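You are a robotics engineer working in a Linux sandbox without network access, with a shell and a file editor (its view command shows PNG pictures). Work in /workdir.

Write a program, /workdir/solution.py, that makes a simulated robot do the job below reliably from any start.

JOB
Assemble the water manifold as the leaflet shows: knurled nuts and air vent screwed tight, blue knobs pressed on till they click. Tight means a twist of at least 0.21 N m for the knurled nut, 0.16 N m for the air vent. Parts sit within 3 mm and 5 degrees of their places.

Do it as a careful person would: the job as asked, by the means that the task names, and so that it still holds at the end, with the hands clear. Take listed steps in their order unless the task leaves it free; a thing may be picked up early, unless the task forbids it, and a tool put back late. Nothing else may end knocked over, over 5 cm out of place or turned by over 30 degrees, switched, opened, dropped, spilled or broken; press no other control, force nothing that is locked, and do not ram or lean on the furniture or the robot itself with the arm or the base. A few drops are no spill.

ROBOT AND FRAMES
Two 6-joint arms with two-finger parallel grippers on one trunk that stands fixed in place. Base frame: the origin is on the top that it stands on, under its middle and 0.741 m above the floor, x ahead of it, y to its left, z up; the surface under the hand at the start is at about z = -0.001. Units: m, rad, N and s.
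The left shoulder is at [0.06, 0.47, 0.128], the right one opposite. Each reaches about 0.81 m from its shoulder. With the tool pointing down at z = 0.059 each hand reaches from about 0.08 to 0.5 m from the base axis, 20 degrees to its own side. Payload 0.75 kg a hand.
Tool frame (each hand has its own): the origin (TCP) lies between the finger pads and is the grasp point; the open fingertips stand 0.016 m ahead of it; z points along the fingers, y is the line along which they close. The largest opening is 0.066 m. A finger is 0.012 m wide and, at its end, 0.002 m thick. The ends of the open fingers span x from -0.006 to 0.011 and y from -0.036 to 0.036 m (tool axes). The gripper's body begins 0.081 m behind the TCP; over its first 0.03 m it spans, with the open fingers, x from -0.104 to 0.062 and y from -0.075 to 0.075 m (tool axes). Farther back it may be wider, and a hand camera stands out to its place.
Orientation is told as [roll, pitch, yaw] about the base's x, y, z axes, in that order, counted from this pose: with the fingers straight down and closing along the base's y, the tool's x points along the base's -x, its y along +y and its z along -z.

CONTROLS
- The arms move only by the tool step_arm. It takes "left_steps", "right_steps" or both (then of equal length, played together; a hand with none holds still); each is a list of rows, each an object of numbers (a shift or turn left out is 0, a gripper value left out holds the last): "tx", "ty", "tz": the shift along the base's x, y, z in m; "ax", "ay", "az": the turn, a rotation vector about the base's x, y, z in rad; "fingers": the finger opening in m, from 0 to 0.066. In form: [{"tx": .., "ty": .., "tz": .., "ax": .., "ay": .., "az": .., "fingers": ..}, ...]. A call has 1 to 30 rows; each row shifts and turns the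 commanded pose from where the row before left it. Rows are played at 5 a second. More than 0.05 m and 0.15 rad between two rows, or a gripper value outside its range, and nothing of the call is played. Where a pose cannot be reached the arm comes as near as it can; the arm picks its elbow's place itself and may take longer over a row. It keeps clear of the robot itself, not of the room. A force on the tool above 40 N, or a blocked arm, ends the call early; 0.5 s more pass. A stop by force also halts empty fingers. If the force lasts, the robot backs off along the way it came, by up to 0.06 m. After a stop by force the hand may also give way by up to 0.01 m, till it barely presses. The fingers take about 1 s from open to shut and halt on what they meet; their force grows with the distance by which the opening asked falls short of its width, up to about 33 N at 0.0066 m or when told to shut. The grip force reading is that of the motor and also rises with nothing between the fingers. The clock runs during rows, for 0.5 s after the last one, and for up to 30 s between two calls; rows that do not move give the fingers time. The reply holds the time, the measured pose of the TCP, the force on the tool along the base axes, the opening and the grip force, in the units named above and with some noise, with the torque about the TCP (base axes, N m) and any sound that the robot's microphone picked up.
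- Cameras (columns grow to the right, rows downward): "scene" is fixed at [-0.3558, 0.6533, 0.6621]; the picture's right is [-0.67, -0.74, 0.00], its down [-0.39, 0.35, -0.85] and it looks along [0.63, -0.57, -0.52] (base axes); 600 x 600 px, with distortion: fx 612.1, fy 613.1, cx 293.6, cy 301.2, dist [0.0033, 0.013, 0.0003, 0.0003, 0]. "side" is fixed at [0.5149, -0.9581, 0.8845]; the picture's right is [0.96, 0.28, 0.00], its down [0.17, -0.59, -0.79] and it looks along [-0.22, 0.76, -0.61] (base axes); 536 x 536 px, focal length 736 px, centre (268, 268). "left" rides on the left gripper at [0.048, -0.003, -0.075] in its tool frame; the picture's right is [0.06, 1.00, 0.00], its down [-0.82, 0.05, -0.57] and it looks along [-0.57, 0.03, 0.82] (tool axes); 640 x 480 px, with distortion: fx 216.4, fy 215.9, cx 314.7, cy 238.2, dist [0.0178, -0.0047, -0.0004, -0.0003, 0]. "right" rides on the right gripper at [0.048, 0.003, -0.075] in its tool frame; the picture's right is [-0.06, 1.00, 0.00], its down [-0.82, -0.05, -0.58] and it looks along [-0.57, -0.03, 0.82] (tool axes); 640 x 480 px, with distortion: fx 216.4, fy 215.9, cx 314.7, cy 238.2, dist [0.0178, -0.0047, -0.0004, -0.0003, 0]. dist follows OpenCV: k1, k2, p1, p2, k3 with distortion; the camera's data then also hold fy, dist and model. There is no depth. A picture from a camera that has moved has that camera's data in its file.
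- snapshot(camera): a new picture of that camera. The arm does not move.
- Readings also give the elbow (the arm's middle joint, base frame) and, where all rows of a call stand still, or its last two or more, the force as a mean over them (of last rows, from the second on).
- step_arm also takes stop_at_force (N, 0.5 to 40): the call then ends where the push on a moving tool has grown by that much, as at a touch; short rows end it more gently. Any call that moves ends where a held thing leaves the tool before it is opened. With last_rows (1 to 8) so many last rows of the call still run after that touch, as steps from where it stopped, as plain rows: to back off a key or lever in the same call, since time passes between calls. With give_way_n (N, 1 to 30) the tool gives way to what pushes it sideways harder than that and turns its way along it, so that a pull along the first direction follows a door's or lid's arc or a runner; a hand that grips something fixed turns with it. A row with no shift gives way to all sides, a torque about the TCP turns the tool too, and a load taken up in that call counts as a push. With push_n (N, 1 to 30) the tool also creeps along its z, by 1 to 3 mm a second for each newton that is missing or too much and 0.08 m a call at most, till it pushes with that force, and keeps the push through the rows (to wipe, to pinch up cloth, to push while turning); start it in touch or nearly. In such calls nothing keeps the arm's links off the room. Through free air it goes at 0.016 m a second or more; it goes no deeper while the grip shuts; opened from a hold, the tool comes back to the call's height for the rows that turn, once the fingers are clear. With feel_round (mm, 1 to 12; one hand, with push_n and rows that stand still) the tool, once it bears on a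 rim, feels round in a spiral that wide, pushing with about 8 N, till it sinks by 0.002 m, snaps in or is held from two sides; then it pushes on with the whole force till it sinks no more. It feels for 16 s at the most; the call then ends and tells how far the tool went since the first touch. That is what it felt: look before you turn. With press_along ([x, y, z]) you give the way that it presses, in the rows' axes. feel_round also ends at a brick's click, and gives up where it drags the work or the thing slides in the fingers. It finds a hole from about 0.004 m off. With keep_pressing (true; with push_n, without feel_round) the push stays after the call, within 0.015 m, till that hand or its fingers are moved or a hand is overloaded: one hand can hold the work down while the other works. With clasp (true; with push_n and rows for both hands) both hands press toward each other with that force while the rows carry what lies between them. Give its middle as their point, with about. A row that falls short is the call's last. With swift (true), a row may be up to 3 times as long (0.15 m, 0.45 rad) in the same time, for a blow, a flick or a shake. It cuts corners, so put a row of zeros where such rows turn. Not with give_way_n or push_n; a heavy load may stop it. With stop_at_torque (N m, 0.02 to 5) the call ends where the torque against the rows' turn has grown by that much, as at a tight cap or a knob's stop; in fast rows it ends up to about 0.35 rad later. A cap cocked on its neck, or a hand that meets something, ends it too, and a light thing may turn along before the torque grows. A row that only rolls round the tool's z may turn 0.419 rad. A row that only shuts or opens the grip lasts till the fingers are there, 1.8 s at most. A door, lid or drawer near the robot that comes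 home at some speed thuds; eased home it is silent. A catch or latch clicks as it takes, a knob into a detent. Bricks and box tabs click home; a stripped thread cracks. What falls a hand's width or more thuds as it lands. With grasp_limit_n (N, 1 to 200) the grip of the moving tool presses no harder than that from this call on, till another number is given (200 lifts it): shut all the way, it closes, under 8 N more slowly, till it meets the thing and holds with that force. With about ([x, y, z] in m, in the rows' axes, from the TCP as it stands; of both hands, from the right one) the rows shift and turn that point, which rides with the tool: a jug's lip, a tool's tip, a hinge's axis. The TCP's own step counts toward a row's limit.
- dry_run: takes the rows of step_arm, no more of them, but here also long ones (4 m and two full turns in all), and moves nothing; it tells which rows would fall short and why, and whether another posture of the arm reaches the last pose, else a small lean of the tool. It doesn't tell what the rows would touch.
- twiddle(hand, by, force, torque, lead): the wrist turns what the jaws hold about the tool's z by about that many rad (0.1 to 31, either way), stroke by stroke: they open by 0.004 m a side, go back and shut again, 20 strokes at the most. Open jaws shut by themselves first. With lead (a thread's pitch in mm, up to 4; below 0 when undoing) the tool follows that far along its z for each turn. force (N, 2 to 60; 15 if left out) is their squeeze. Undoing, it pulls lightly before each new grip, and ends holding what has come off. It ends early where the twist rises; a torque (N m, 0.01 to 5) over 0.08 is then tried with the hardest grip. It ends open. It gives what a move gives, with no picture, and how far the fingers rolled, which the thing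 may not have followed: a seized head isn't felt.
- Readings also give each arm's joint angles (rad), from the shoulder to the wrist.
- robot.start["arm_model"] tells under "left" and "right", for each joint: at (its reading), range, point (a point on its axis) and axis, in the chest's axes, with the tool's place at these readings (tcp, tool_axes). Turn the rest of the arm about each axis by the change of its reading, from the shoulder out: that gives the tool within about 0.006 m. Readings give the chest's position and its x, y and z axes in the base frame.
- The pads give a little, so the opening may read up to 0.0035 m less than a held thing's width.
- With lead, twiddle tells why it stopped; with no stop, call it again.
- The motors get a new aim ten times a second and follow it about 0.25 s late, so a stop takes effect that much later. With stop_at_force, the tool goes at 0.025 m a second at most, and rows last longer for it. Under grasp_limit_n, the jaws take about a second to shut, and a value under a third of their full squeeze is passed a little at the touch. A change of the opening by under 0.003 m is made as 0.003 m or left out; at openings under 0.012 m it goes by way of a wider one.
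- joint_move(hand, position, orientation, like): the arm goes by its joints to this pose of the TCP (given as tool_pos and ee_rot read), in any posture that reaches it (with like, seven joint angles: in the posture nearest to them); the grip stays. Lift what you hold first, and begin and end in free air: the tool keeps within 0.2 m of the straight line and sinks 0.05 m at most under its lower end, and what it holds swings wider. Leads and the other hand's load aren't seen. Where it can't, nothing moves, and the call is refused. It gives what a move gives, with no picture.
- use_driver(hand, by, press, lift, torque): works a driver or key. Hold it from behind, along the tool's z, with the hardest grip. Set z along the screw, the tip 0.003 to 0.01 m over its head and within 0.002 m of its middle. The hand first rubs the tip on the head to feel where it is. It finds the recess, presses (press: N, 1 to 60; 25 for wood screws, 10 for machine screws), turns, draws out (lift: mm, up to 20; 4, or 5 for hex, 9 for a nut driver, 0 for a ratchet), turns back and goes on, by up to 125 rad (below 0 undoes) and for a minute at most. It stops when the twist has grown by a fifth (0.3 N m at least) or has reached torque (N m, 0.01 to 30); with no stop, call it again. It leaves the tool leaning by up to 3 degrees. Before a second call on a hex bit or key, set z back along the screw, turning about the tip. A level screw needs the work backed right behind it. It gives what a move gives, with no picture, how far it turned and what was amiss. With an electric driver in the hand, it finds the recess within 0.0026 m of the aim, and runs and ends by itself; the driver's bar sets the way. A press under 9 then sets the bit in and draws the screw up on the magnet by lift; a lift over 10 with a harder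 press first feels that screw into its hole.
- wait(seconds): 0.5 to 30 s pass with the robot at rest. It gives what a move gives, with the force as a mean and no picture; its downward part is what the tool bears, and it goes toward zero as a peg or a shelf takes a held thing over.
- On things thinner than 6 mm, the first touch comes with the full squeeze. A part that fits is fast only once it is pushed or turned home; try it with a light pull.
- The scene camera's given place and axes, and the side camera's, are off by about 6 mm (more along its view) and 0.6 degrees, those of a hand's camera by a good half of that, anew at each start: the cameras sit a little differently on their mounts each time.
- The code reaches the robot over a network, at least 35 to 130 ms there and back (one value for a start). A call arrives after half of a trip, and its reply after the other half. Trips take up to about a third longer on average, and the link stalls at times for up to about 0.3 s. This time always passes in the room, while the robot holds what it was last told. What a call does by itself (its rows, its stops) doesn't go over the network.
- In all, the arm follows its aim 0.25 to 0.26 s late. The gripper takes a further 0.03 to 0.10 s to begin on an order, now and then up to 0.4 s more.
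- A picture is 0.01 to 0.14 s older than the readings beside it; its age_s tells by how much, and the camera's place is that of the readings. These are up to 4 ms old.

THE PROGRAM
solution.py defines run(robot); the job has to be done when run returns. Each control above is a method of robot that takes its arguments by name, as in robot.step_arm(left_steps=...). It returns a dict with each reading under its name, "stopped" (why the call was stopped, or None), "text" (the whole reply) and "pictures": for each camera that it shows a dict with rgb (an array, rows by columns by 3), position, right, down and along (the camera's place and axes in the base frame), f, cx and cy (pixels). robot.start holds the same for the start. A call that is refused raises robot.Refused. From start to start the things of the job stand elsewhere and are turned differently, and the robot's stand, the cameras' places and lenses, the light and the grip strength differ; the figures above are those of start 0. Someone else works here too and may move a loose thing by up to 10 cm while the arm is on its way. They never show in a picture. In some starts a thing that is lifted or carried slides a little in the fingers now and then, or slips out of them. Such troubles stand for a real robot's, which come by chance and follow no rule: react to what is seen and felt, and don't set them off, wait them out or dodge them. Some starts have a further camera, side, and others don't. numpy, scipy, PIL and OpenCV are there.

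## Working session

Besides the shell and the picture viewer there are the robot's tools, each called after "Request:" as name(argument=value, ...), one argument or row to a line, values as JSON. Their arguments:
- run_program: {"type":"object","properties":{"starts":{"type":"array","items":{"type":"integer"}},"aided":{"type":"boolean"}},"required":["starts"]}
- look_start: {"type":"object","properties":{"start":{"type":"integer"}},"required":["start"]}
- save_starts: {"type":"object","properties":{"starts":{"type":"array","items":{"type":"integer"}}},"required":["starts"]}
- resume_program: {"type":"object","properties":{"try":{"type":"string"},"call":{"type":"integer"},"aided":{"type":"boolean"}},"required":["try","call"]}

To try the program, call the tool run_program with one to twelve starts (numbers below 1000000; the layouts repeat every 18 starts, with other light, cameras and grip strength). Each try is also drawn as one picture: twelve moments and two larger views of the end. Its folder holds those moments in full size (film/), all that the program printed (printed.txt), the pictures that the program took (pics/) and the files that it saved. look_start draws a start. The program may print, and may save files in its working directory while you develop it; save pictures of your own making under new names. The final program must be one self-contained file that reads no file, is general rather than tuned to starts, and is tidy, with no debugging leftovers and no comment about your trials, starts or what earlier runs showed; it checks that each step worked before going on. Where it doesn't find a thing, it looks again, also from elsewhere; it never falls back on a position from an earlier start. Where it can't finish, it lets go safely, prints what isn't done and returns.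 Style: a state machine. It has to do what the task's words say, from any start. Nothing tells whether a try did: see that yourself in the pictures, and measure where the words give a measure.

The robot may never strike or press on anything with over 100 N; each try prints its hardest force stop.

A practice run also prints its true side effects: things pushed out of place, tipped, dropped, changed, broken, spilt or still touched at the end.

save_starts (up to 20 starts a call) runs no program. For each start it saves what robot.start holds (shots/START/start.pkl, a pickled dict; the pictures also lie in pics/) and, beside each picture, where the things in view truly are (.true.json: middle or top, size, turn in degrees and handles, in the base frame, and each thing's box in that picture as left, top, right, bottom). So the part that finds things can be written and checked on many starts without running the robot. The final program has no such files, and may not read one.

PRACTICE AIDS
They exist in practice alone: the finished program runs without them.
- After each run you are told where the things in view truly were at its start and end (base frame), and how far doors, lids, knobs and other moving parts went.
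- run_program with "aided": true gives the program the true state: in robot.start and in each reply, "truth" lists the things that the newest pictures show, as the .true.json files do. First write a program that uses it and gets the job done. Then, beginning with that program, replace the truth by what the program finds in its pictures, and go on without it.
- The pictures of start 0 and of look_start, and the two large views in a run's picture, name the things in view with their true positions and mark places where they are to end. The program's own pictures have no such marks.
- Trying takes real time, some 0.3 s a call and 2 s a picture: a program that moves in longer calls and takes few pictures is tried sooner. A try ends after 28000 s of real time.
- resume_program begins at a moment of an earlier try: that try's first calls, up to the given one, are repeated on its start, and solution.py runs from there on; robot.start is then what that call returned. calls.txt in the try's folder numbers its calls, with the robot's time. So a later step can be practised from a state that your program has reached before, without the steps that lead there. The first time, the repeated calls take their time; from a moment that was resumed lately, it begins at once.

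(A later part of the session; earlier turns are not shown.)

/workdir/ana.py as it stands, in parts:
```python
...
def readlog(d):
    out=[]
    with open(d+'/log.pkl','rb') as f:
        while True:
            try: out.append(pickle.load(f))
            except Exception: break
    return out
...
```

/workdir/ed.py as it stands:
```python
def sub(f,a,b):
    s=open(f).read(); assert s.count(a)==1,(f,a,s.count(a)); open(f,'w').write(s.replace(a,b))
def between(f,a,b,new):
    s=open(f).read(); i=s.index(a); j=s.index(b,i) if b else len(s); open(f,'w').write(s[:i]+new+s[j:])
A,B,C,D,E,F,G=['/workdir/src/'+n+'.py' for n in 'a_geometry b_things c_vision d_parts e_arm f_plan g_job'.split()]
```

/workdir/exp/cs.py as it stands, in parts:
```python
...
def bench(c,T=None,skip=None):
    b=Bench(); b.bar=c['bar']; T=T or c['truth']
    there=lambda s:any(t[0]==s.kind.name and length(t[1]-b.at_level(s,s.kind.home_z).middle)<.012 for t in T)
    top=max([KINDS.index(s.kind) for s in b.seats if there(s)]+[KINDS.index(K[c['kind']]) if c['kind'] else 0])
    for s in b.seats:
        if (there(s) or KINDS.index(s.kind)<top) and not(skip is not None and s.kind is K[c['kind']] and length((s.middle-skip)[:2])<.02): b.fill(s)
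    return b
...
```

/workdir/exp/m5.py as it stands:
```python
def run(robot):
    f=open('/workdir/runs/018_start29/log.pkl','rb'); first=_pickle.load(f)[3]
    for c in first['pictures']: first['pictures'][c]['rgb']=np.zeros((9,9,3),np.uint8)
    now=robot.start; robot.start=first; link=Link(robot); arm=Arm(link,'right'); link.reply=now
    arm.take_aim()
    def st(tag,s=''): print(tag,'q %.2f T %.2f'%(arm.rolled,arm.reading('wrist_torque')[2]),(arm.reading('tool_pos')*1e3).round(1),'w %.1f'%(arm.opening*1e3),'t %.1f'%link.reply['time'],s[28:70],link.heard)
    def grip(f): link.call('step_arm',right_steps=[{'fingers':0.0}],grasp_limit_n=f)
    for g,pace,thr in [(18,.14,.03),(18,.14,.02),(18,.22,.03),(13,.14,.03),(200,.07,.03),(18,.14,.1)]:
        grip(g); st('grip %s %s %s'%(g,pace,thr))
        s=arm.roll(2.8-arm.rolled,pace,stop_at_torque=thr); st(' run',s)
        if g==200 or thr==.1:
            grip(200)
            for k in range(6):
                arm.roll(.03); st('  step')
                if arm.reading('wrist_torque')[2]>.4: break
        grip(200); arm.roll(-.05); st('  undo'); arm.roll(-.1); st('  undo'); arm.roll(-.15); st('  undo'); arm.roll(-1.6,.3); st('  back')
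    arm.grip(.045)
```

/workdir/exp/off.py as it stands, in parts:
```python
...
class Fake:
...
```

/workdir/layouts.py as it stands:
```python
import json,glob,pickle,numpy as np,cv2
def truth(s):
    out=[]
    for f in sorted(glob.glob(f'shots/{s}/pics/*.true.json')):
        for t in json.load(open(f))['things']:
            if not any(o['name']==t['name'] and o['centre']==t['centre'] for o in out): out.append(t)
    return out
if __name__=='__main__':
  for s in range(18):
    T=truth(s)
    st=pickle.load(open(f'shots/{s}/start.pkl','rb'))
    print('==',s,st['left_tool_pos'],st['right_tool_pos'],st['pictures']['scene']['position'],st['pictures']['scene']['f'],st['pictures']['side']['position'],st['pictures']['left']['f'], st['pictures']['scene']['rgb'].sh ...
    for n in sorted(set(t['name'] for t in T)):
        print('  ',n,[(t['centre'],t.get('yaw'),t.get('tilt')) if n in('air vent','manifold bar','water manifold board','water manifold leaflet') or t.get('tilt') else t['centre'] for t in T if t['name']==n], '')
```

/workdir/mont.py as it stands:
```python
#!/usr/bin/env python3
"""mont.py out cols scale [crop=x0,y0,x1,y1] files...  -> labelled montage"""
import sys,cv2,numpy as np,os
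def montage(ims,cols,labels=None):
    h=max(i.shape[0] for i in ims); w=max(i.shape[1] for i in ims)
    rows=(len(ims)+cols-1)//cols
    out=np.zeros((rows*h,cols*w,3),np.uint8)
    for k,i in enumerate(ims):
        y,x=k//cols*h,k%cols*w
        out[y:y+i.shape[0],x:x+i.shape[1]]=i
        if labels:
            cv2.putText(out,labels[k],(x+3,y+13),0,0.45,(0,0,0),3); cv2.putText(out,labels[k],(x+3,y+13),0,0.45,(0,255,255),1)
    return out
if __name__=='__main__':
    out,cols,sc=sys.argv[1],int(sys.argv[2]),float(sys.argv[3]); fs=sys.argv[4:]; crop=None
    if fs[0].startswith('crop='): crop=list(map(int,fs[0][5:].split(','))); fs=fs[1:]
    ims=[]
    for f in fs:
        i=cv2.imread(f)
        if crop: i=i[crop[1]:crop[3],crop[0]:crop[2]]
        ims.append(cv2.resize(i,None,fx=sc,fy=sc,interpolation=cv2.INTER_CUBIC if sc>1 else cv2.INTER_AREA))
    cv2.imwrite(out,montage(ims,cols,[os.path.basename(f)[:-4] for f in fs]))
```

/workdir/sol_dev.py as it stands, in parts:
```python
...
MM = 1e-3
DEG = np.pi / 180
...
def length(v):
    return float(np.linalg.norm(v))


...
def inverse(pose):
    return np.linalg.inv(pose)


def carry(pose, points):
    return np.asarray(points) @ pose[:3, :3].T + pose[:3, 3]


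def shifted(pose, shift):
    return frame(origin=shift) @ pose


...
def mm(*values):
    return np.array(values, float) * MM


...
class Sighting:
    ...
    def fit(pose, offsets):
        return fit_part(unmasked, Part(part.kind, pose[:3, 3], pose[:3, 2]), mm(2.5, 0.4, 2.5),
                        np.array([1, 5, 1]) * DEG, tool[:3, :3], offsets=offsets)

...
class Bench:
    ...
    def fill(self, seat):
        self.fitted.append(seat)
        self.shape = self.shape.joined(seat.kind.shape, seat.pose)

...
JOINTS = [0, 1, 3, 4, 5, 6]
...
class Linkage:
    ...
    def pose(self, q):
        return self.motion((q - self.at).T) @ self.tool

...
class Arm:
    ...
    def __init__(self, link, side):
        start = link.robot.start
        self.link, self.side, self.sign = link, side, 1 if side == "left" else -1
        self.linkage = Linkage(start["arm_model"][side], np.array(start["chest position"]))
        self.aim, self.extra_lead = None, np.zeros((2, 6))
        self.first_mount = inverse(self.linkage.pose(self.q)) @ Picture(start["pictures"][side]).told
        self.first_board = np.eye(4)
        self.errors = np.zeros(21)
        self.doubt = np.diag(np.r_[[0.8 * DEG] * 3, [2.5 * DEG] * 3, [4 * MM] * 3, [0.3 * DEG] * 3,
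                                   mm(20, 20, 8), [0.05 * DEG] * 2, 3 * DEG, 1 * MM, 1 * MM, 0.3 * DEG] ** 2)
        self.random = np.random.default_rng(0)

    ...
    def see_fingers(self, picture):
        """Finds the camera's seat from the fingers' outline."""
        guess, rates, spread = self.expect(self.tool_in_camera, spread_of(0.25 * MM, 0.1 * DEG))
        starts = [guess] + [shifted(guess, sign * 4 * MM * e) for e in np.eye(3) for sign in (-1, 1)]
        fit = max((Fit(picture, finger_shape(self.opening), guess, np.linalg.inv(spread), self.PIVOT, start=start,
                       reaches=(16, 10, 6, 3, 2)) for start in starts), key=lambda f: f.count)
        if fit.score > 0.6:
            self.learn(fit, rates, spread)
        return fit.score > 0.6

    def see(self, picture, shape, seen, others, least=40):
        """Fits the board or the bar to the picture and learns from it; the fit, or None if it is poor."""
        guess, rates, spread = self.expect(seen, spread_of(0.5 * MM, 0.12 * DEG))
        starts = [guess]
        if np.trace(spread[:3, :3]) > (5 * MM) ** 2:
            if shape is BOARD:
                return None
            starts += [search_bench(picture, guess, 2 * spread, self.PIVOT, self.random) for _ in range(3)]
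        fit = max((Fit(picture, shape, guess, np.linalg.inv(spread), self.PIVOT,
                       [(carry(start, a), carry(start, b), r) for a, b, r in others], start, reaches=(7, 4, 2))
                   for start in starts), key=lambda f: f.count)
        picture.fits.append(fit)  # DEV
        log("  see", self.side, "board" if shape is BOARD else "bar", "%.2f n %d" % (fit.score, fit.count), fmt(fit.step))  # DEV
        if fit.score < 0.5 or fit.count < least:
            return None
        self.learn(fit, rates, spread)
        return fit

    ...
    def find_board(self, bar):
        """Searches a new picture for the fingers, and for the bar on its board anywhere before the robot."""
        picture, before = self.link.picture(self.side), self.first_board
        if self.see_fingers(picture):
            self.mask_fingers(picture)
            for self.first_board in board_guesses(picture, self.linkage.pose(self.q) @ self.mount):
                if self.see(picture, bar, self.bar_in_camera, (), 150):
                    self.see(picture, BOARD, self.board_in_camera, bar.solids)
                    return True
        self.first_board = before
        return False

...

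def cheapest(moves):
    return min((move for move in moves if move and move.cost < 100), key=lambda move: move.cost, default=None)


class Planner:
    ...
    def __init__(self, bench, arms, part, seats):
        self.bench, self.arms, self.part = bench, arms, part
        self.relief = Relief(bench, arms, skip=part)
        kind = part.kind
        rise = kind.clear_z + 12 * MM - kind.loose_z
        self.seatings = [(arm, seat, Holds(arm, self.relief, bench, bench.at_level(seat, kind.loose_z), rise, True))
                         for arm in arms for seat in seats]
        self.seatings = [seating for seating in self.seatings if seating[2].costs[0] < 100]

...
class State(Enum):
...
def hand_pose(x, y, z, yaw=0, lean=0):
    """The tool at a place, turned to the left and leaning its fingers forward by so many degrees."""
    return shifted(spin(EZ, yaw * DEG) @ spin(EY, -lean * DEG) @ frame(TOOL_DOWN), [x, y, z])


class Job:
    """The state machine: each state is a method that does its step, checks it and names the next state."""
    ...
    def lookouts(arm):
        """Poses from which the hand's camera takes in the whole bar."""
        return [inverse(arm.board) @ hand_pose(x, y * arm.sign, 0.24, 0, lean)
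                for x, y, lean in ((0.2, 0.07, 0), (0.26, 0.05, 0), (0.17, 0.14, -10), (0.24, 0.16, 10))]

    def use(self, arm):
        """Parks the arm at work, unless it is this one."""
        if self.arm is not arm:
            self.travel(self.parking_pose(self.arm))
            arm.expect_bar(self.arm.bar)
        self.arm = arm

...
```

View /workdir/runs/023_start51/film.png

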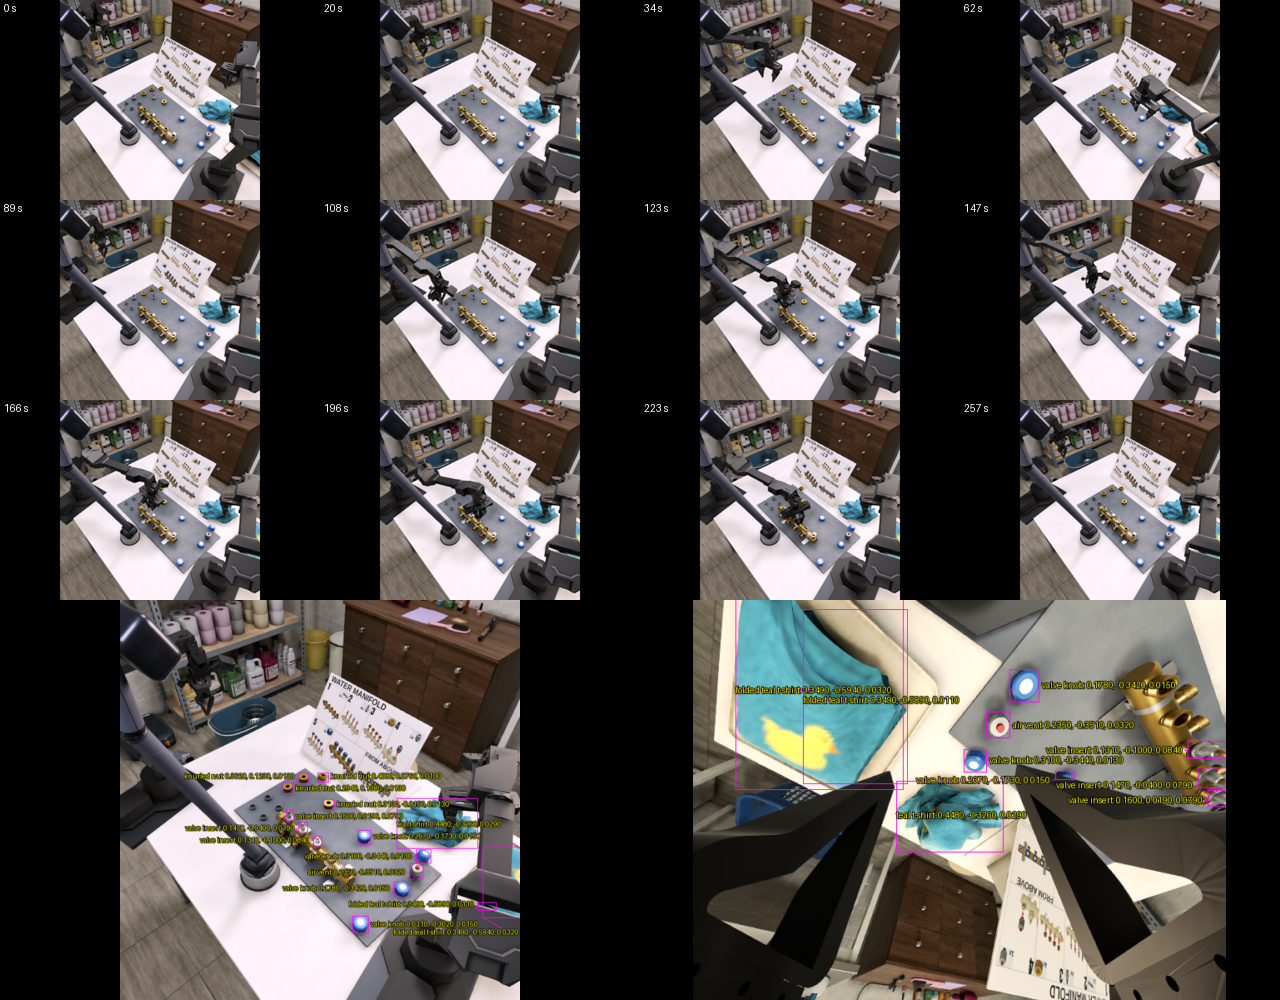

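```bash
cd /workdir && cat > exp/s2.py <<'E'
import sys,glob,re; sys.path.insert(0,'exp')
from off import *
rows=[]
for d in sorted(glob.glob('runs/02[1-9]_start*')):
    F=Fake(d); R={n:(kw,r) for n,name,kw,r in ana.readlog(d) if name=='step_arm'}
    L=open(d+'/dev.txt').read().split('\n'); cur=None
    for l in L:
        if not l.strip(): continue
        try: n=int(l.split()[0])
        except: continue
        if ' move ' in l: kind=l.split('move')[1][3:10]
        if '== PUT_ON' in l: cur=dict(d=d[5:],kind=kind,ev=[],st=None); rows.append(cur)
        if '== CHOOSE' in l: cur=None
        if cur is None: continue
        if ' proud ' in l and cur['st'] is None:
            kw,r=R[n]; side='left' if 'left_steps' in kw else 'right'; lk=F.arms[side].linkage
            q=np.array(r[side+'_joint angles'])[JOINTS]; cur['st']=length(carry(lk.pose(q),lk.wrist)-lk.shoulder)/lk.span; cur['n']=n; cur['h']=length((carry(lk.pose(q),lk.wrist)-lk.shoulder)[:2])
        if ' proud ' in l: cur['ev'].append('p')
        if 'settle' in l: cur['ev'].append('.')
        if 'press' in l: cur['ev'].append('P')
        if '== CHECK' in l: cur['ev'].append('C')
        if 'TROUBLE' in l: cur['ev'].append('T')
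rows=[r for r in rows if r['st']]
rows.sort(key=lambda r:-r['st'])
for r in rows[:45]: print(r['d'],r['n'],r['kind'],'%.3f %.3f'%(r['st'],r['h']),''.join(r['ev']))
for a,b in ((0,.7),(.7,.8),(.8,.86),(.86,.9),(.9,.93),(.93,1)):
    S=[r for r in rows if a<r['st']<=b]; print(a,b,len(S),'feel',sum(r['ev'].count('p')>1 for r in S),'recheck',sum(r['ev'].count('C')>1 for r in S),'settle %.1f'%np.mean([r['ev'].count('.') for r in S]))
E
OMP_NUM_THREADS=1 python3 exp/s2.py | head -60; cat src/d_parts.py
```

```text
023_start51 93 insert  0.974 0.561 .ppPPPCTCTCTCTCTCTCTCTCT
023_start56 143 insert  0.965 0.557 .pPC
021_start40 91 insert  0.962 0.560 .ppPC
022_start8 111 insert  0.955 0.553 .ppPC....PC
022_start8 414 ed nut  0.954 0.554 ..pp..C
022_start1 119 insert  0.952 0.549 .ppPC
022_start9 90 insert  0.946 0.548 .ppPC
022_start6 98 insert  0.942 0.547 .pPC
022_start9 258 ed nut  0.941 0.550 ..p....C
023_start50 624 e knob  0.941 0.536 ....ppPC
022_start13 504 e knob  0.941 0.539 .pPC
023_start42 116 insert  0.941 0.545 ....pPC
022_start6 384 ed nut  0.937 0.546 ..p..C
023_start42 329 ed nut  0.936 0.546 ...p....C
021_start38 609 e knob  0.934 0.534 .ppPC
023_start56 592 e knob  0.934 0.534 ...pPC
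023_start53 115 insert  0.931 0.541 .ppPPPC
023_start53 317 ed nut  0.930 0.544 ......p......C
022_start11 171 insert  0.924 0.532 ....pPC
022_start41 110 insert  0.923 0.533 .ppPC
023_start59 111 insert  0.923 0.534 .p...PPPC
021_start41 106 insert  0.923 0.533 .pPC
022_start13 95 insert  0.922 0.533 .pPC
023_start47 167 insert  0.922 0.532 ..ppPPPC
023_start42 645 e knob  0.916 0.523 .ppPC
022_start13 297 ed nut  0.915 0.533 .....p...C
022_start6 640 e knob  0.912 0.523 .pPC
023_start52 599 e knob  0.910 0.516 .ppPC
021_start43 92 insert  0.909 0.524 ..ppPC
023_start53 449 e knob  0.908 0.519 ....ppPC
021_start36 90 insert  0.908 0.525 .pPC
021_start43 561 e knob  0.906 0.514 ....ppPC
021_start43 341 ed nut  0.904 0.526 ....p...C
021_start36 369 ed nut  0.903 0.525 ....p....C
022_start1 504 e knob  0.899 0.516 ...pPC
023_start59 502 e knob  0.896 0.511 ....ppPC
023_start50 586 e knob  0.896 0.510 .pPC
022_start8 580 e knob  0.895 0.507 .ppPC
023_start51 71 insert  0.892 0.509 .pPC
021_start36 595 e knob  0.886 0.504 ..pPC
023_start56 539 e knob  0.885 0.502 ..pPC
023_start66 132 insert  0.885 0.509 ....pPPPC
021_start48 132 insert  0.884 0.509 ....pPC
023_start50 101 insert  0.883 0.506 ..pPPPC
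023_start52 89 insert  0.881 0.505 ...pPC
0 0.7 63 feel 12 recheck 24 settle 5.1
0.7 0.8 100 feel 20 recheck 2 settle 4.0
0.8 0.86 48 feel 8 recheck 2 settle 3.7
0.86 0.9 31 feel 10 recheck 1 settle 3.9
0.9 0.93 16 feel 7 recheck 0 settle 3.1
0.93 1 18 feel 9 recheck 2 settle 3.2
from c_vision import *


# ---------------------------------------------------------------- finding loose parts

class Part:
    """A part at a place in the board's frame."""

    def __init__(self, kind, middle, axis=EZ):
        self.kind, self.middle, self.axis = kind, np.array(middle), np.array(axis)
        self.pose = frame(swing(EZ, axis), middle)
        self.solids = kind.shape.solids_at(self.pose)
        self.tilt = angle(EZ, axis)

    def moved(self, pose):
        return Part(self.kind, carry(pose, self.middle), pose[:3, :3] @ self.axis)


class View:
    """A picture in which parts are sought; what is known already is blanked out."""

    def __init__(self, picture, known):
        self.picture, self.eye, self.back = picture, picture.camera[:3, 3], inverse(picture.camera)
        self.open, self.known = np.pad(picture.free[2:-2, 2:-2], 2), []
        self.blank(known, 2.5 * MM)
        lighter = self.against_ground()
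        rough = cv2.blur(abs(lighter - cv2.GaussianBlur(lighter, (0, 0), 2)), (3, 3))
        odd = np.maximum(ramp(abs(lighter + 0.1), 0.2, 0.45), ramp(rough, 0.025, 0.07))
        brass, blue, red, plain = (picture.colours[name] for name in ("brass", "blue", "red", "plain"))
        dark, glare = ramp(-lighter, 0.4, 0.9), ramp(lighter, 0.15, 0.35)
        suits = {"brass": brass + (1 - np.maximum(brass, blue)) * np.maximum(0.3 * odd, 0.6 * glare + 0.5 * dark),
                 "steel": plain * (0.4 + 0.35 * odd), "red": 2 * red - 0.5,
                 "blue": blue + (1 - np.maximum(brass, blue)) * np.maximum(0.3 * odd, 0.6 * glare),
                 "white": plain * (0.6 + 0.4 * np.maximum(glare, picture.colours["light"])),
                 "dark": np.maximum(dark * (1 - blue), 0.5 * brass)}
        self.suits = 2 * np.stack([suits[name] for name in COLOURS], -1) - 1

    def against_ground(self):
        """How much lighter each pixel is than the board or the table behind it, as a logarithm."""
        height, width = self.open.shape
        rays = self.picture.rays(np.stack(np.meshgrid(np.arange(3.5, width, 8), np.arange(3.5, height, 8)), -1))
        rays = cv2.resize(np.float32(rays @ self.back[:3, :3]), (width, height))
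        beyond = beyond_board(self.eye + rays * self.eye[2] / np.maximum(-rays[..., 2:], 1e-3))
        grey = np.log(self.picture.smooth.mean(2) + 0.03)
        lighter = np.zeros_like(grey)
        for region in (beyond < 0, beyond >= 0):
            near = region & (self.open > 0) & (beyond < 40 * MM)
            if near.any():
                step = grey - np.median(grey[near][::7])
                usual = np.float32(region & (abs(step) < 0.35)) * self.open
                lighter += region * (step - cv2.blur(step * usual, (81, 81)) / (cv2.blur(usual, (81, 81)) + 0.01))
        return lighter

    def blank(self, solids, margin):
        self.known = self.known + solids
        self.open = self.open * self.picture.outside([carry(self.back, hull_of(solid, margin)) for solid in solids], 1)

    def pixels(self, points):
        pixels = np.clip(self.picture.project(carry(self.back, points)) + 0.5, 0, np.array(self.open.shape[::-1]) - 1)
        return pixels[..., 1].astype(int), pixels[..., 0].astype(int)

    def likeness(self, kind, middles, axes):
        """For each pose: the area that looks right less the area that looks wrong, the area that shows, the whole."""
        points, colours, areas = kind.looks
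        toward = unit(self.eye - middles)
        look = np.round(np.arccos(np.clip((toward * axes).sum(1), -1, 1)) / (5 * DEG)).astype(int)
        rows, columns = self.pixels(middles[:, None] + points[look] @ frames_along(axes, toward).transpose(0, 2, 1))
        shows = self.open[rows, columns]
        suits = self.suits[rows, columns, colours[look]] * shows
        patches = np.array([(suits * (colours[look] == COLOURS.index(name))).mean(1) for name in ("brass", "red")])
        return areas[look] * [suits.mean(1) + 2 * np.minimum(patches, 0).sum(0), shows.mean(1), 1 + 0 * look]

    def spots(self, colour):
        """The rays through the patches of a colour, each with the patch's size in square mm."""
        mask = np.uint8(self.picture.colours[colour] * self.open > 0.5)
        _, _, stats, middles = cv2.connectedComponentsWithStats(mask)
        rays = self.picture.rays(middles[1:])
        for count, local, ray in zip(stats[1:, 4], rays, rays @ self.back[:3, :3]):
            if ray[2] < -0.45 * length(ray) and count > 5:
                yield count * (self.eye[2] / ray[2] / self.picture.focal[0] / MM) ** 2 / length(local), ray

    def point_on(self, ray, heights):
        return self.eye + np.multiply.outer((heights - self.eye[2]) / ray[2], ray)


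def likeness(views, kind, middles, axes):
    """The same over several views, of which the near ones count more."""
    return sum(view.likeness(kind, middles, axes) * (0.25 / length(view.eye - middles[0])) ** 2 for view in views)


def tilted_axes(tilt, count):
    """Axes with that tilt, headed all round."""
    return turn(np.outer(np.arange(count if np.sin(tilt) > 0.1 else 1) * 2 * np.pi / count, EZ)) @ turn(tilt * EY) @ EZ


def settled(kind, middles, axes):
    """The poses let down on the ground; over the board's edge a part tips till it lies lowest."""
    point = middles.mean(0)
    can_tip = abs(beyond_board(point)) < 35 * MM and not (kind.tall and axes[0, 2] > 0.9)
    edge = np.cross(EZ, np.eye(3)[(abs(point[:2]) - BOARD_HALF).argmax()] * np.sign(point))
    tips = np.arange(0, 34 if can_tip else 1, 3) * DEG
    poses = np.array([(kind.rest(middles, axes @ tip.T), axes @ tip.T) for tip in turn(np.outer(tips, edge))])
    lowest = (poses[:, 0, :, 2] + MM * tips[:, None]).argmin(0)
    return poses[lowest, :, np.arange(len(axes))].swapaxes(0, 1)


def climb(views, kind, middles, axes):
    """The part in the resting pose near the given ones whose colours suit best."""
    random = np.random.default_rng(0)
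    for spread in (6, 3, 1.5, 0.7, 0):
        best = np.argsort(-likeness(views, kind, *settled(kind, middles, axes))[0])[np.arange(60) % min(len(axes), 4)]
        steps = random.normal(0, spread, (60, 3)) * (np.arange(60) >= 4)[:, None]
        middles, axes = middles[best] + steps * MM, np.einsum("nij,nj->ni", turn(steps * EZ * 2 * DEG), axes[best])
    return Part(kind, *settled(kind, middles[:1], axes[:1])[:, 0])


class Sighting:
    """A supposed part, fitted to the edges of the view that shows it best, and how well it suits the views."""

    def __init__(self, views, part):
        areas, shows, wholes = np.hstack([likeness([view], part.kind, part.middle[None], part.axis[None])
                                          for view in views])
        best = shows.argmax()
        self.part, self.edges = fit_resting(views[best].picture, part, views[best].known)
        self.area, self.upset = areas.sum(), not part.kind.tall and part.tilt > 50 * DEG
        self.convincing = (shows[best] > 0.5 * wholes[best] and self.area > 0.15 * shows.sum()
                           and self.edges > part.kind.least_fit)
        self.part.info = "q %.2f e %.2f shows %.2f" % (self.area / max(shows.sum(), 1), self.edges, shows[best] / wholes[best])  # DEV


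def sightings(views, view, colour, ray):
    """The parts that could explain a patch of colour: each kind that has the colour, in each stance and heading."""
    point = view.point_on(ray, 10 * MM)
    views = [other for other in views if other is view or other.likeness(KNOB, point[None], EZ[None])[1] > 0]
    for kind in (kind for kind in KINDS if colour in kind.bands):
        for headed in (tilted_axes(stance * DEG, 24) for stance in kind.stances):
            for axes in np.array_split(headed, min(len(headed), 4)):
                axes, heights = map(np.array, zip(*product(axes, kind.bands[colour])))
                middles, to_band = np.tile(point, (len(axes), 1)), heights[:, None] * axes
                for _ in range(2):
                    middles = view.point_on(ray, (kind.rest(middles, axes) + to_band)[:, 2]) - to_band
                yield Sighting(views, climb(views, kind, middles, axes))


def likeliest(found):
    most = max(sighting.area for sighting in found)
    return max((sighting for sighting in found if sighting.convincing and sighting.area > 0.3 * most),
               key=lambda sighting: sighting.area / most + 2 * sighting.edges - 0.4 * sighting.upset, default=None)


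def on_bench(point):
    """Whether loose parts can lie there; the leaflet stands behind the board's left half."""
    return beyond_board(point) < 130 * MM and point[0] < (195 if point[1] > -50 * MM else 240) * MM


def find_parts(views, where=on_bench):
    """The parts that the views show, each blanked out as it is found."""
    parts = []
    for colour in ("red", "blue", "brass"):
        spots = sorted(((size, ray, view) for view in views for size, ray in view.spots(colour)), key=lambda s: -s[0])
        for size, ray, view in spots:
            point = view.point_on(ray, 15 * MM)
            if 15 < size < 2500 and where(point) and view.open[view.pixels(point)]:
                best = likeliest(list(sightings(views, view, colour, ray)))
                if best:
                    parts.append(best.part)
                    for other in views:
                        other.blank(best.part.solids, 2 * MM)
    return parts


def fit_part(picture, part, shifts, tilts, axes=np.eye(3), others=(), offsets=np.zeros((1, 6)), pivot=0.0):
    """The part as the picture's edges show it, and their agreement from 0 to 1.

    It may be off by the shifts along the given axes and by the tilts about a pivot so far above its middle,
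    and is sought from each of the offsets.
    """
    back, both = inverse(picture.camera), np.kron(np.eye(2), axes)
    seen = np.kron(np.eye(2), back[:3, :3]) @ both
    others = [(carry(back, a), carry(back, b), r) for a, b, r in others]
    fit = max((Fit(picture, part.kind.shape, back @ part.pose, seen @ inverse(spread_of(shifts, tilts)) @ seen.T,
                   carry(back, part.middle + pivot * EZ), others, back @ nudged(part.pose, both @ offset), spacing=2)
               for offset in offsets), key=lambda f: f.score - 0.008 * f.surprise)
    picture.fits.append(fit)  # DEV
    pose = picture.camera @ fit.pose
    return Part(part.kind, pose[:3, 3], pose[:3, 2]), fit.score


def fit_resting(picture, part, others):
    on_edge = -3 * MM < beyond_board(part.middle) < max(part.kind.height / 2, part.kind.radius)
    tilt = (5 if on_edge else 0.5) * DEG
    headings = (0, -15, 15, -30, 30) if np.sin(part.tilt) > 0.7 else (0,)
    return fit_part(picture, part, mm(3, 3, 0.4), [tilt, tilt, 12 * DEG], others=others,
                    offsets=np.outer(headings, np.eye(6)[5] * DEG))


def fit_held(picture, part, tool):
    """The part between the fingers, where it can slide and swivel about the line of their closing; or None."""
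    unmasked = copy(picture)
    unmasked.free = np.ones_like(picture.free)

    def steps(*rows):
        return [np.r_[mm(x, 0, z), 0, pitch * DEG, 0] for x, z, pitch in rows]

    def fit(pose, offsets):
        return fit_part(unmasked, Part(part.kind, pose[:3, 3], pose[:3, 2]), mm(2.5, 0.4, 2.5),
                        np.array([1, 5, 1]) * DEG, tool[:3, :3], offsets=offsets)

    near = steps((0, 0, 0), (4, 2, 0), (-4, -2, 0), (0, 7, 0), (0, 0, 14), (0, 0, -14))
    best, score = fit(part.pose, near)
    if score < {INSERT: 0.4, NUT: 0.68}.get(part.kind, 0.52):
        far = steps(*product((-6, 0, 6), (-6, 0, 6, 12), range(-80, 81, 20)))
        rough = [fit(tool @ nudged(inverse(tool) @ part.pose, step), near[:1]) for step in far]
        for other, _ in sorted(rough, key=lambda pair: -pair[1])[:5]:
            other, other_score = fit(other.pose, near)
            other_score -= 0.04 + 0.03 * angle(other.axis, part.axis)
            if other_score > score:
                best, score = other, other_score
    log("  heldfit %.2f" % score)  # DEV
    return best if score > (0.3 if part.kind is INSERT else 0.4) else None


def fit_seated(picture, home, others):
    """The part as it sits on its port, where it can stand proud and lean; None if it is not there."""
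    offsets = [np.r_[0, 0, z, 0, 0, 0] for z in mm(0, 4, 8, 12, 17)]
    part, score = fit_part(picture, home, mm(0.15, 0.15, 8), 2.5 * DEG, others=others, offsets=offsets,
                           pivot=7 * MM - home.kind.height / 2)
    right, shows, _ = View(picture, []).likeness(part.kind, part.middle[None], part.axis[None])[:, 0]
    log("  CHECK", part.kind.name, "%.2f like %.2f up %.1f" % (score, right / max(shows, 1), (part.middle - home.middle)[2] / MM), round(part.tilt / DEG), versus(part))  # DEV
    return part if score > 0.4 and score + right / max(shows, 1) > 0.8 else None


class Bench:
    """What is known of the work: the loose parts, and the bar with the parts that are fitted to it."""

    def __init__(self):
        self.loose, self.fitted, self.shunned, self.shape, self.bar = [], [], [], BAR, np.eye(4)
        self.seats = [Part(kind, [*port[:2], kind.home_z])
                      for kind in KINDS for port in ([VENT_PORT] if kind is VENT else VALVE_PORTS)]

    fixed_solids = property(lambda self: self.shape.solids_at(self.bar))
    open_seats = property(lambda self: [seat for seat in self.seats if seat not in self.fitted])

    def loose_solids(self, skip=None):
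        return [solid for part in self.loose if part is not skip for solid in part.solids]

    def at_level(self, seat, level):
        """The seat's part with its middle at that level over the bar as it stands."""
        return Part(seat.kind, carry(self.bar, [*seat.middle[:2], level]))

    def fill(self, seat):
        self.fitted.append(seat)
        self.shape = self.shape.joined(seat.kind.shape, seat.pose)

    def take_stock(self, pictures):
        self.loose = find_parts([View(picture, self.fixed_solids) for picture in pictures])

    def review(self, picture, around, skip=None, load=()):
        """Brings the loose parts near a point up to date, and returns those that are new there."""
        view, kept = View(picture, self.fixed_solids + list(load)), []
        for part in self.loose:
            right, shows, whole = view.likeness(part.kind, part.middle[None], part.axis[None])[:, 0]
            gone = length(part.middle - around) < 0.08 and shows > 0.8 * whole and right < -0.5 * shows
            if gone: log("   gone", part.kind.name, fmt(part.middle), right / shows)  # DEV
            if part is not skip and not gone:
                kept.append(part)
        view.blank([solid for part in kept for solid in part.solids], 3 * MM)
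        new = find_parts([view], lambda point: on_bench(point) and length(point - around) < 0.12)
        self.loose = kept + new
        return new

    def find_again(self, picture, part):
        """The part as a picture from nearby shows it, or None if it has gone."""
        found = [new for new in self.review(picture, part.middle, skip=part) if new.kind is part.kind]
        nearest = min(found, key=lambda new: length(new.middle - part.middle), default=None)
        if not nearest or length(nearest.middle - part.middle) > 15 * MM:
            exact, score = fit_resting(picture, part, self.fixed_solids)
            log("  again: unseen %.2f" % score, versus(exact))  # DEV
            if score > 0.5:
                self.loose.append(exact)
                return exact
        if nearest: log("  again", nearest.info, versus(nearest))  # DEV
        return nearest
```

```bash
cd /workdir && for d in runs/02[1-3]_start*; do echo -n "${d:5} "; awk '/== SURVEY/{exit} /see .* bar/{printf "%s:%s%s/%s ", $1, substr($3,1,1), $5, $7}' $d/dev.txt | cut -c1-170; echo; done | grep -v '^$'; python3 layouts.py 2>/dev/null | cut -c1-150 | head -24
```

```text
021_start36 5:r0.71/379 8:l0.70/353 
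021_start38 5:r0.78/400 8:l0.75/396 
021_start40 5:r0.74/380 8:l0.79/370 
021_start41 5:r0.74/216 8:l0.79/242 
021_start43 5:r0.81/428 8:l0.73/364 
021_start48 5:r0.80/388 8:l0.80/402 
022_start1 5:r0.79/399 9:l0.80/228 
022_start10 5:r0.66/298 9:l0.63/315 
022_start11 5:r0.74/400 9:l0.68/338 
022_start13 5:r0.75/325 9:l0.77/347 
022_start41 5:r0.72/210 9:l0.79/248 
022_start6 5:r0.79/356 9:l0.70/305 
022_start8 5:r0.76/302 9:l0.81/374 
022_start9 5:r0.64/321 9:l0.69/336 
023_start39 
023_start42 5:r0.76/350 9:l0.68/304 
023_start47 5:r0.75/392 9:l0.75/360 
023_start50 5:r0.69/339 9:l0.64/322 
023_start51 5:r0.47/206 5:r0.39/164 5:r0.24/109 7:r0.27/90 7:r0.24/81 7:r0.25/83 9:r0.74/387 13:l0.66/130 13:l0.19/82 13:l0.71/137 15:l0.30/81 15:l0.30/100 15:l0.28/74 17:l0.77/204 
023_start52 5:r0.80/411 9:l0.76/389 
023_start53 5:r0.74/340 9:l0.69/322 
023_start56 5:r0.80/406 9:l0.76/388 
023_start59 5:r0.76/229 9:l0.82/266 
023_start66 5:r0.77/369 9:l0.79/403 
== 0 [0.311, 0.1708, 0.2431] [0.35, -0.057, 0.2408] [-0.3558  0.6533  0.6621] 612.1 [ 0.5149 -0.9581  0.8845] 216.4 (600, 600, 3)
   air vent [([0.089, -0.209, 0.018], -160.0, 108)] 
   knurled nut [[0.322, 0.239, 0.015], [0.377, 0.039, 0.015], [0.41, 0.2, 0.015], [0.385, -0.047, 0.015]] 
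   manifold bar [([0.195, -0.016, 0.039], -93.0, 0)] 
   valve insert [[0.127, 0.173, 0.03], [0.133, 0.231, 0.03], [0.221, 0.234, 0.03], [0.36, 0.173, 0.03]] 
   valve knob [[0.177, -0.259, 0.017], [0.252, -0.263, 0.017], [0.294, 0.051, 0.017], [0.322, -0.029, 0.017]] 
   water manifold board [([0.265, -0.019, 0.007], -93.0, 0)] 
   water manifold leaflet [([0.576, 0.218, 0.132], -94.0, 0)] 
== 1 [0.3261, 0.1394, 0.2343] [0.336, -0.1116, 0.2334] [-0.2351 -0.3735  0.8705] 681.1 [0.923  0.0602 0.6529] 216.4 (600, 600, 3)
   air vent [([0.193, -0.177, 0.014], 129.0, 90)] 
   knurled nut [[0.111, 0.23, 0.007], [0.368, -0.026, 0.007], [0.4, 0.216, 0.007], [0.382, 0.085, 0.007]] 
   teal t-shirt [[0.48, -0.228, 0.022]] 
   valve insert [[0.161, 0.254, 0.021], [0.185, 0.199, 0.021], [0.22, 0.245, 0.021], [0.246, 0.172, 0.021]] 
   valve knob [[0.1, -0.23, 0.008], ([0.035, -0.218, 0.007], -128.0, 24), [0.261, -0.109, 0.008], [0.248, -0.001, 0.008]] 
   water manifold board [([0.222, -0.013, -0.001], -98.0, 0)] 
   water manifold leaflet [([0.563, 0.139, 0.123], -99.0, 0)] 
== 2 [0.3145, 0.1634, 0.2378] [0.3453, -0.0796, 0.2366] [0.8937 0.3926 0.6251] 633.1 [-0.6134  0.7308  1.4858] 216.4 (600, 600, 3)
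   air vent [([0.403, -0.199, 0.029], -79.0, 0)] 
   knurled nut [[0.258, 0.271, 0.01], ([0.398, 0.176, 0.009], 24.0, 31), [0.335, 0.268, 0.01], [0.339, -0.01, 0.01]] 
   manifold bar [([0.203, 0.009, 0.034], -79.0, 0)] 
   valve insert [[0.079, 0.154, 0.017], [0.163, 0.217, 0.025], ([0.075, -0.059, 0.003], 96.0, 104), [0.345, 0.059, 0.025]] 
   valve knob [[0.202, -0.215, 0.012], [0.356, -0.214, 0.012], ([0.419, 0.09, 0.01], -44.0, 20), [0.273, 0.117, 0.012]] 
   water manifold board [([0.271, 0.024, 0.002], -79.0, 0)] 
   water manifold leaflet [([0.551, 0.276, 0.127], -79.0, 0)] 
```

```bash
cd /workdir && python3 layouts.py | grep "==\|board\|manifold bar" | cut -c1-70 | awk '/==/{printf "\n%s ",$2} !/==/{printf "%s", $0}' | sed 's/  */ /g; s/water manifold//'; ls runs/023_start51/pics | grep png | head -12; P=runs/023_start51/pics; python3 mont.py v/a.png 3 0.7 $(ls $P/*.png | grep -v 000_ | head -6)
```

```text
0 manifold bar [([0.195, -0.016, 0.039], -93.0, 0)]  board [([0.265, -0.019, 0.007], -93.0, 0)] 
1  board [([0.222, -0.013, -0.001], -98.0, 0)] 
2 manifold bar [([0.203, 0.009, 0.034], -79.0, 0)]  board [([0.271, 0.024, 0.002], -79.0, 0)] 
3 manifold bar [([0.167, -0.028, 0.04], -102.0, 0)]  board [([0.235, -0.041, 0.008], -102.0, 0)] 
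4 manifold bar [([0.217, -0.05, 0.035], -82.0, 0)]  board [([0.287, -0.039, 0.003], -82.0, 0)] 
5 manifold bar [([0.271, 0.063, 0.032], -90.0, 0)]  board [([0.341, 0.064, 0.0], -90.0, 0)] 
6 manifold bar [([0.239, -0.024, 0.033], -88.0, 0)]  board [([0.309, -0.021, 0.001], -88.0, 0)] 
7 manifold bar [([0.2, -0.01, 0.038], -87.0, 0)]  board [([0.269, -0.005, 0.006], -87.0, 0)] 
8 manifold bar [([0.239, 0.022, 0.04], -103.0, 0)]  board [([0.308, 0.007, 0.008], -103.0, 0)] 
9 manifold bar [([0.205, -0.038, 0.032], -81.0, 0)]  board [([0.274, -0.025, 0.0], -81.0, 0)] 
10 manifold bar [([0.222, 0.072, 0.035], -87.0, 0)]  board [([0.292, 0.076, 0.003], -87.0, 0)] 
11 manifold bar [([0.164, -0.033, 0.039], -89.0, 0)]  board [([0.234, -0.03, 0.007], -89.0, 0)] 
12  board [([0.213, 0.065, 0.006], -78.0, 0)] 
13 manifold bar [([0.247, -0.007, 0.034], -90.0, 0)]  board [([0.317, -0.005, 0.002], -90.0, 0)] 
14 manifold bar [([0.229, 0.008, 0.039], -78.0, 0)]  board [([0.297, 0.023, 0.007], -78.0, 0)] 
15 
16 manifold bar [([0.178, -0.005, 0.035], -76.0, 0)]  board [([0.246, 0.013, 0.003], -76.0, 0)] 
17 manifold bar [([0.228, 0.043, 0.039], -85.0, 0)]  board [([0.297, 0.051, 0.007], -85.0, 0)] 000_left.png
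000_right.png
000_scene.png
000_side.png
006_right.png
008_right.png
011_right.png
017_left.png
019_left.png
022_left.png
024_left.png
025_left.png
```

View /workdir/v/a.png

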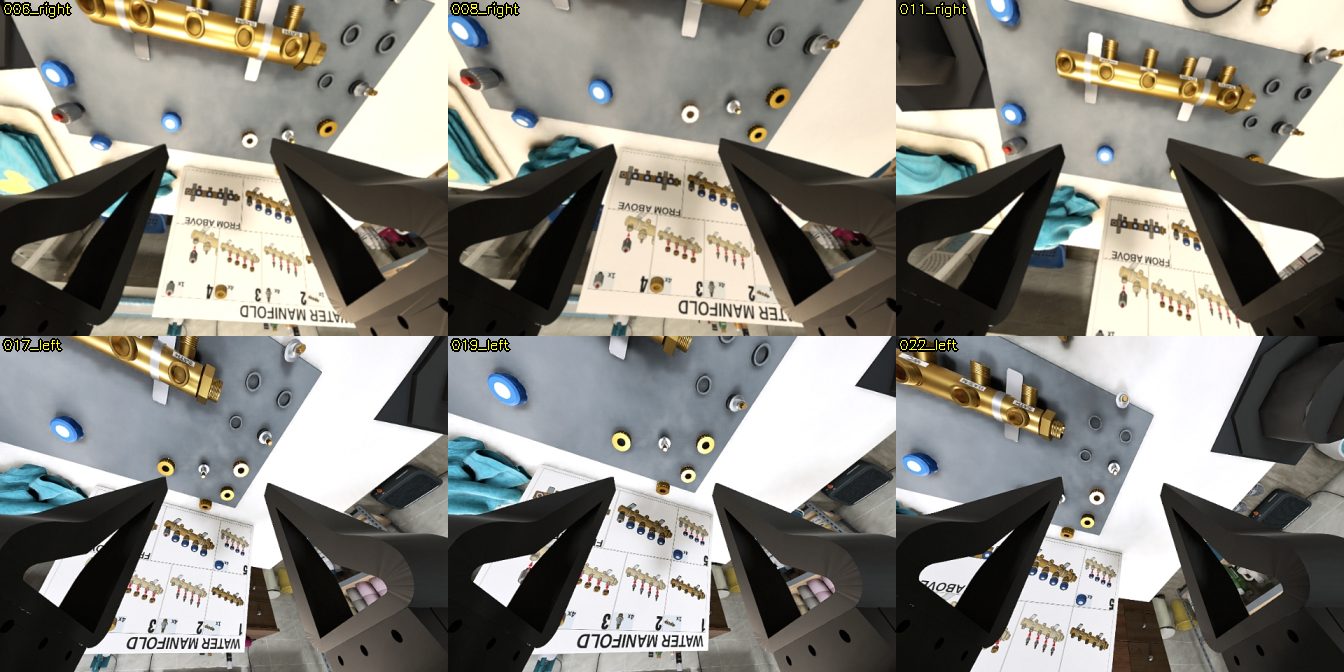

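```bash
cd /workdir && cp -r src src_bak_023 && python3 - <<'E'
from ed import *
sub(E,"[2.5 * DEG] * 3, [4 * MM] * 3, [0.3 * DEG] * 3,","[2.5 * DEG] * 3, mm(4, 4, 7), [0.3 * DEG] * 3,")
sub(E,"""        starts = [guess] + [shifted(guess, sign * 4 * MM * e) for e in np.eye(3) for sign in (-1, 1)]
""","""        starts = [shifted(guess, mm(x, y, z)) for x, y in ((0, 0), (5, 0), (-5, 0), (0, 5), (0, -5))
                  for z in range(-18, 19, 6)]
""")
sub(E,"def see(self, picture, shape, seen, others, least=40):","def see(self, picture, shape, seen, others=(), strictly=False):")
sub(E,"""        if fit.score < 0.5 or fit.count < least:
""","""        least_score, least_count = (0.57, 150) if strictly else (0.5, 40)
        if fit.score < least_score or fit.count < least_count:
""")
s=open(E).read().replace("self.bar_in_camera, (), 150)","self.bar_in_camera, strictly=True)"); open(E,'w').write(s)
sub(G,"""        return [inverse(arm.board) @ hand_pose(x, y * arm.sign, 0.24, 0, lean)
                for x, y, lean in ((0.2, 0.07, 0), (0.26, 0.05, 0), (0.17, 0.14, -10), (0.24, 0.16, 10))]
""","""        places = (0.2, 0.07, 0), (0.19, 0.06, -16), (0.26, 0.05, 0), (0.17, 0.14, -10), (0.24, 0.16, 10)
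        return [inverse(arm.board) @ hand_pose(x, y * arm.sign, 0.24, 0, lean) for x, y, lean in places]
""")
sub(F,"""                         for arm in arms for seat in seats]
""","""                         for seat in seats for arm in arms_for(seat, arms)]
""")
sub(F,"""def cheapest(moves):""","""def arms_for(seat, arms):
    \"\"\"The arms that can work on a seat without stretching so far that they lose their feel.\"\"\"
    reaches = [length((carry(arm.board @ arm.bar, seat.middle) - arm.linkage.shoulder)[:2]) for arm in arms]
    return [arm for arm, reach in zip(arms, reaches) if reach <= max(min(reaches), 0.537)]


def cheapest(moves):""")
E
ls exp/m*.py; cat exp/m7.py 2>/dev/null | head -40; cat devhooks.py; grep -n "^1[0-9][0-9] \|^1[0-9][0-9]:" runs/023_start51/calls.txt | sed -n 1,30p | cut -c1-120
```

```text
exp/m1.py
exp/m2.py
exp/m3.py
exp/m4.py
exp/m5.py
exp/mk.py
import sys, pickle as _pickle, time as _time, os as _os
np.set_printoptions(precision=4,suppress=True,linewidth=170)
LOGF=None; RB=None; QUIET=False; MAXCALLS=1500; MAXSECS=5400; _T0=_time.time()
class Logged:
    def __init__(s,robot):
        s._r=robot; s.start=robot.start; s.Refused=robot.Refused; s._f=open('log.pkl','wb'); s._n=0; s.last=robot.start; s.truth=robot.start.get('truth')
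        s._put('start',{},robot.start)
    def _put(s,name,kw,r):
        d={k:v for k,v in r.items() if k!='pictures'}
        d['pictures']={c:{k:v for k,v in p.items() if k!='rgb'} for c,p in r.get('pictures',{}).items()}
        _pickle.dump((s._n,name,kw,d),s._f); s._f.flush()
    def note(s,tag,data):
        _pickle.dump((s._n,'note',tag,data),s._f); s._f.flush()
    def __getattr__(s,name):
        def call(**kw):
            s._n+=1
            if s._n>MAXCALLS or _time.time()-_T0>MAXSECS: print('WATCHDOG',s._n,flush=True); _os._exit(3)
            r=getattr(s._r,name)(**kw); s._put(name,kw,r); s.truth=r.get('truth') or s.truth
            if 'left_tool_pos' in r: s.last=r
            ex={k:v for k,v in r.items() if not k.startswith(('left_','right_','chest')) and 'joints allow' not in k and k not in('text','truth','pictures','time','taken','stops so far') and v is not None}
            if ex: log('   >',name,str(ex)[:300])
            return r
        return call
def log(*a):
    if LOGF: print(RB._n,*a,file=LOGF)
    elif not QUIET: print(*a)
def note(tag,data):
    if RB: RB.note(tag,data)
def fmt(v):
    v=np.asarray(v); return '['+' '.join('%.1f'%x for x in v[:3]/MM)+(' | '+' '.join('%.1f'%x for x in v[3:]/DEG) if len(v)>3 else '')+']'
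def sketch(pic,fits=None,sc=1,crop=None):
    crop=[0,0,pic.width,pic.height] if crop is None else [max(0,int(v)) for v in crop]
    im=(pic.rgb[crop[1]:crop[3],crop[0]:crop[2],::-1]*255).astype(np.uint8)
    if not im.size: return np.zeros((9,9,3),np.uint8)
    im=cv2.resize(im,None,fx=sc,fy=sc,interpolation=cv2.INTER_CUBIC)
    for f in (getattr(pic,'fits',[]) if fits is None else fits):
        m=getattr(f,'match',f)
        if not len(m.pixels): continue
        for p,w in zip(m.pixels,m.nearest(np.zeros(len(m.pixels)),0.8)[1]):
            x,y=np.round((p-crop[:2]+.5)*sc-.5).astype(int); cv2.circle(im,(x,y),int(sc>2),(0,255,0) if w>.3 else (0,0,255),-1)
    return im
def keep(pic,tag,crop=(215,95,415,295),sc=2):
    if LOGF:
        _os.makedirs('dbg',exist_ok=True); cv2.imwrite('dbg/%04d_%s.jpg'%(RB._n,tag.replace(' ','_')),sketch(pic,None,sc,crop),[1,92])
def true_parts(truth=None):
    b=[t for t in RB.start['truth'] if t['name']=='water manifold board'][0]
    B=frame(turn(EZ*(b['yaw']+90)*DEG),b['centre'])
    return B,[(t['name'],carry(inverse(B),t['centre']),t.get('tilt'),t.get('yaw')) for t in (truth or RB.truth)]
def versus(part):
    if not RB or not RB.truth: return ''
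    try: T=[t for t in true_parts()[1] if t[0]==part.kind.name]
    except IndexError: return ''
    if not T: return '(no truth)'
    t=min(T,key=lambda t:length(t[1]-part.middle)); return 'err%s t%d/%s'%(fmt(part.middle-t[1]),round(part.tilt/DEG),t[2]) if length(t[1]-part.middle)<.03 else '(no truth)'
def show(m):
    return '%s %s %s t%d -> %s cost %.1f pitch %d lean %d/%d open %d'%(m.arm.side[0],m.part.kind.name[-6:],fmt(m.part.middle),m.part.tilt/DEG,'seat %d'%(m.seat.middle[1]/MM) if m.seat else 'ASIDE '+fmt(m.goal.middle),m.cost,m.pitch/DEG,angle(-EZ,m.grasp[:3,2])/DEG,angle(-EZ,m.release[:3,2])/DEG,m.opening/MM)
def trace(job,state):
    log('==',state.name,'t%d'%job.link.reply['time'],'real %d cpu %d'%(_time.time()-_T0,_time.process_time()))
100:100 219.8 s joint_move
101:101 222.8 s step_arm
102:102 224.3 s joint_move
103:103 225.3 s step_arm
104:104 227.3 s step_arm
105:105 229.0 s step_arm
106:106 229.9 s joint_move
107:107 231.0 s step_arm
108:108 231.9 s joint_move
109:109 233.0 s step_arm
110:110 233.9 s joint_move
111:111 235.0 s step_arm
112:112 236.0 s joint_move
113:113 237.1 s step_arm
114:114 238.0 s joint_move
115:115 239.1 s step_arm
116:116 240.0 s joint_move
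117:117 241.1 s step_arm
118:118 242.0 s joint_move
119:119 243.0 s step_arm
120:120 244.0 s joint_move
121:121 245.0 s step_arm
122:122 251.8 s step_arm
123:123 256.5 s step_arm
```

```bash
cd /workdir && python3 - <<'E'
from ed import *
sub('devhooks.py',"s.truth=r.get('truth') or s.truth\n","s.truth=r.get('truth') or s.truth; s.boards=s.boards or [t for t in s.truth or [] if t['name']=='water manifold board']\n")
sub('devhooks.py',"s.truth=robot.start.get('truth')\n","s.truth=robot.start.get('truth'); s.boards=[t for t in s.truth or [] if t['name']=='water manifold board']\n")
sub('devhooks.py',"b=[t for t in RB.start['truth'] if t['name']=='water manifold board'][0]","b=RB.boards[0]")
E
cat > exp/m8.py <<'E'
class Job2(Job):
    def survey(self):
        if not self.bench.fitted:
            for s in self.bench.seats[:2]: self.bench.fill(s)
            Job.survey(self)
            self.use(self.arms[1]); self.seat=self.bench.seats[2]; self.fastened=True
            return State.CHECK
        return Job.survey(self)
    def choose(self):
        if len(self.bench.fitted)>=4: return State.RETREAT
        return Job.choose(self)
def main(robot): Job2(robot).run()
E
cat build.py; tail -8 exp/m5.py
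```

```text
#!/usr/bin/env python3
"""build.py [final | main.py]: joins src/*.py into solution.py; lines marked '# DEV' are dropped from the final one."""
import sys,glob,re
arg=sys.argv[1] if len(sys.argv)>1 else ''
text=''
for f in sorted(glob.glob('/workdir/src/[a-z]_*.py')):
    s=re.sub(r'^from [a-z]_\w+ import \*\n','',open(f).read(),flags=re.M)
    text+=('\n\n' if text else '')+s.strip('\n')+'\n'
if arg=='final':
    text=''.join(l for l in text.splitlines(True) if not l.rstrip().endswith('# DEV'))
else:
    text+='\n\n'+open('/workdir/devhooks.py').read()
    if arg: text+='\n\n'+open(arg).read()
    text+='\n\n_run=run\ndef run(robot):\n    global RB,LOGF\n    LOGF=open("dev.txt","w",buffering=1); RB=Logged(robot); _run(RB)\n'
    open('/workdir/sol_dev.py','w').write(text)
open('/workdir/solution.py','w').write(text); compile(text,'solution.py','exec'); print(len(text.splitlines()),'lines')
        s=arm.roll(2.8-arm.rolled,pace,stop_at_torque=thr); st(' run',s)
        if g==200 or thr==.1:
            grip(200)
            for k in range(6):
                arm.roll(.03); st('  step')
                if arm.reading('wrist_torque')[2]>.4: break
        grip(200); arm.roll(-.05); st('  undo'); arm.roll(-.1); st('  undo'); arm.roll(-.15); st('  undo'); arm.roll(-1.6,.3); st('  back')
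    arm.grip(.045)
```

```bash
cd /workdir && sed -i 's/^def main(robot)/def run(robot)/' exp/m8.py && python3 build.py exp/m8.py
```

```text
1931 lines
```

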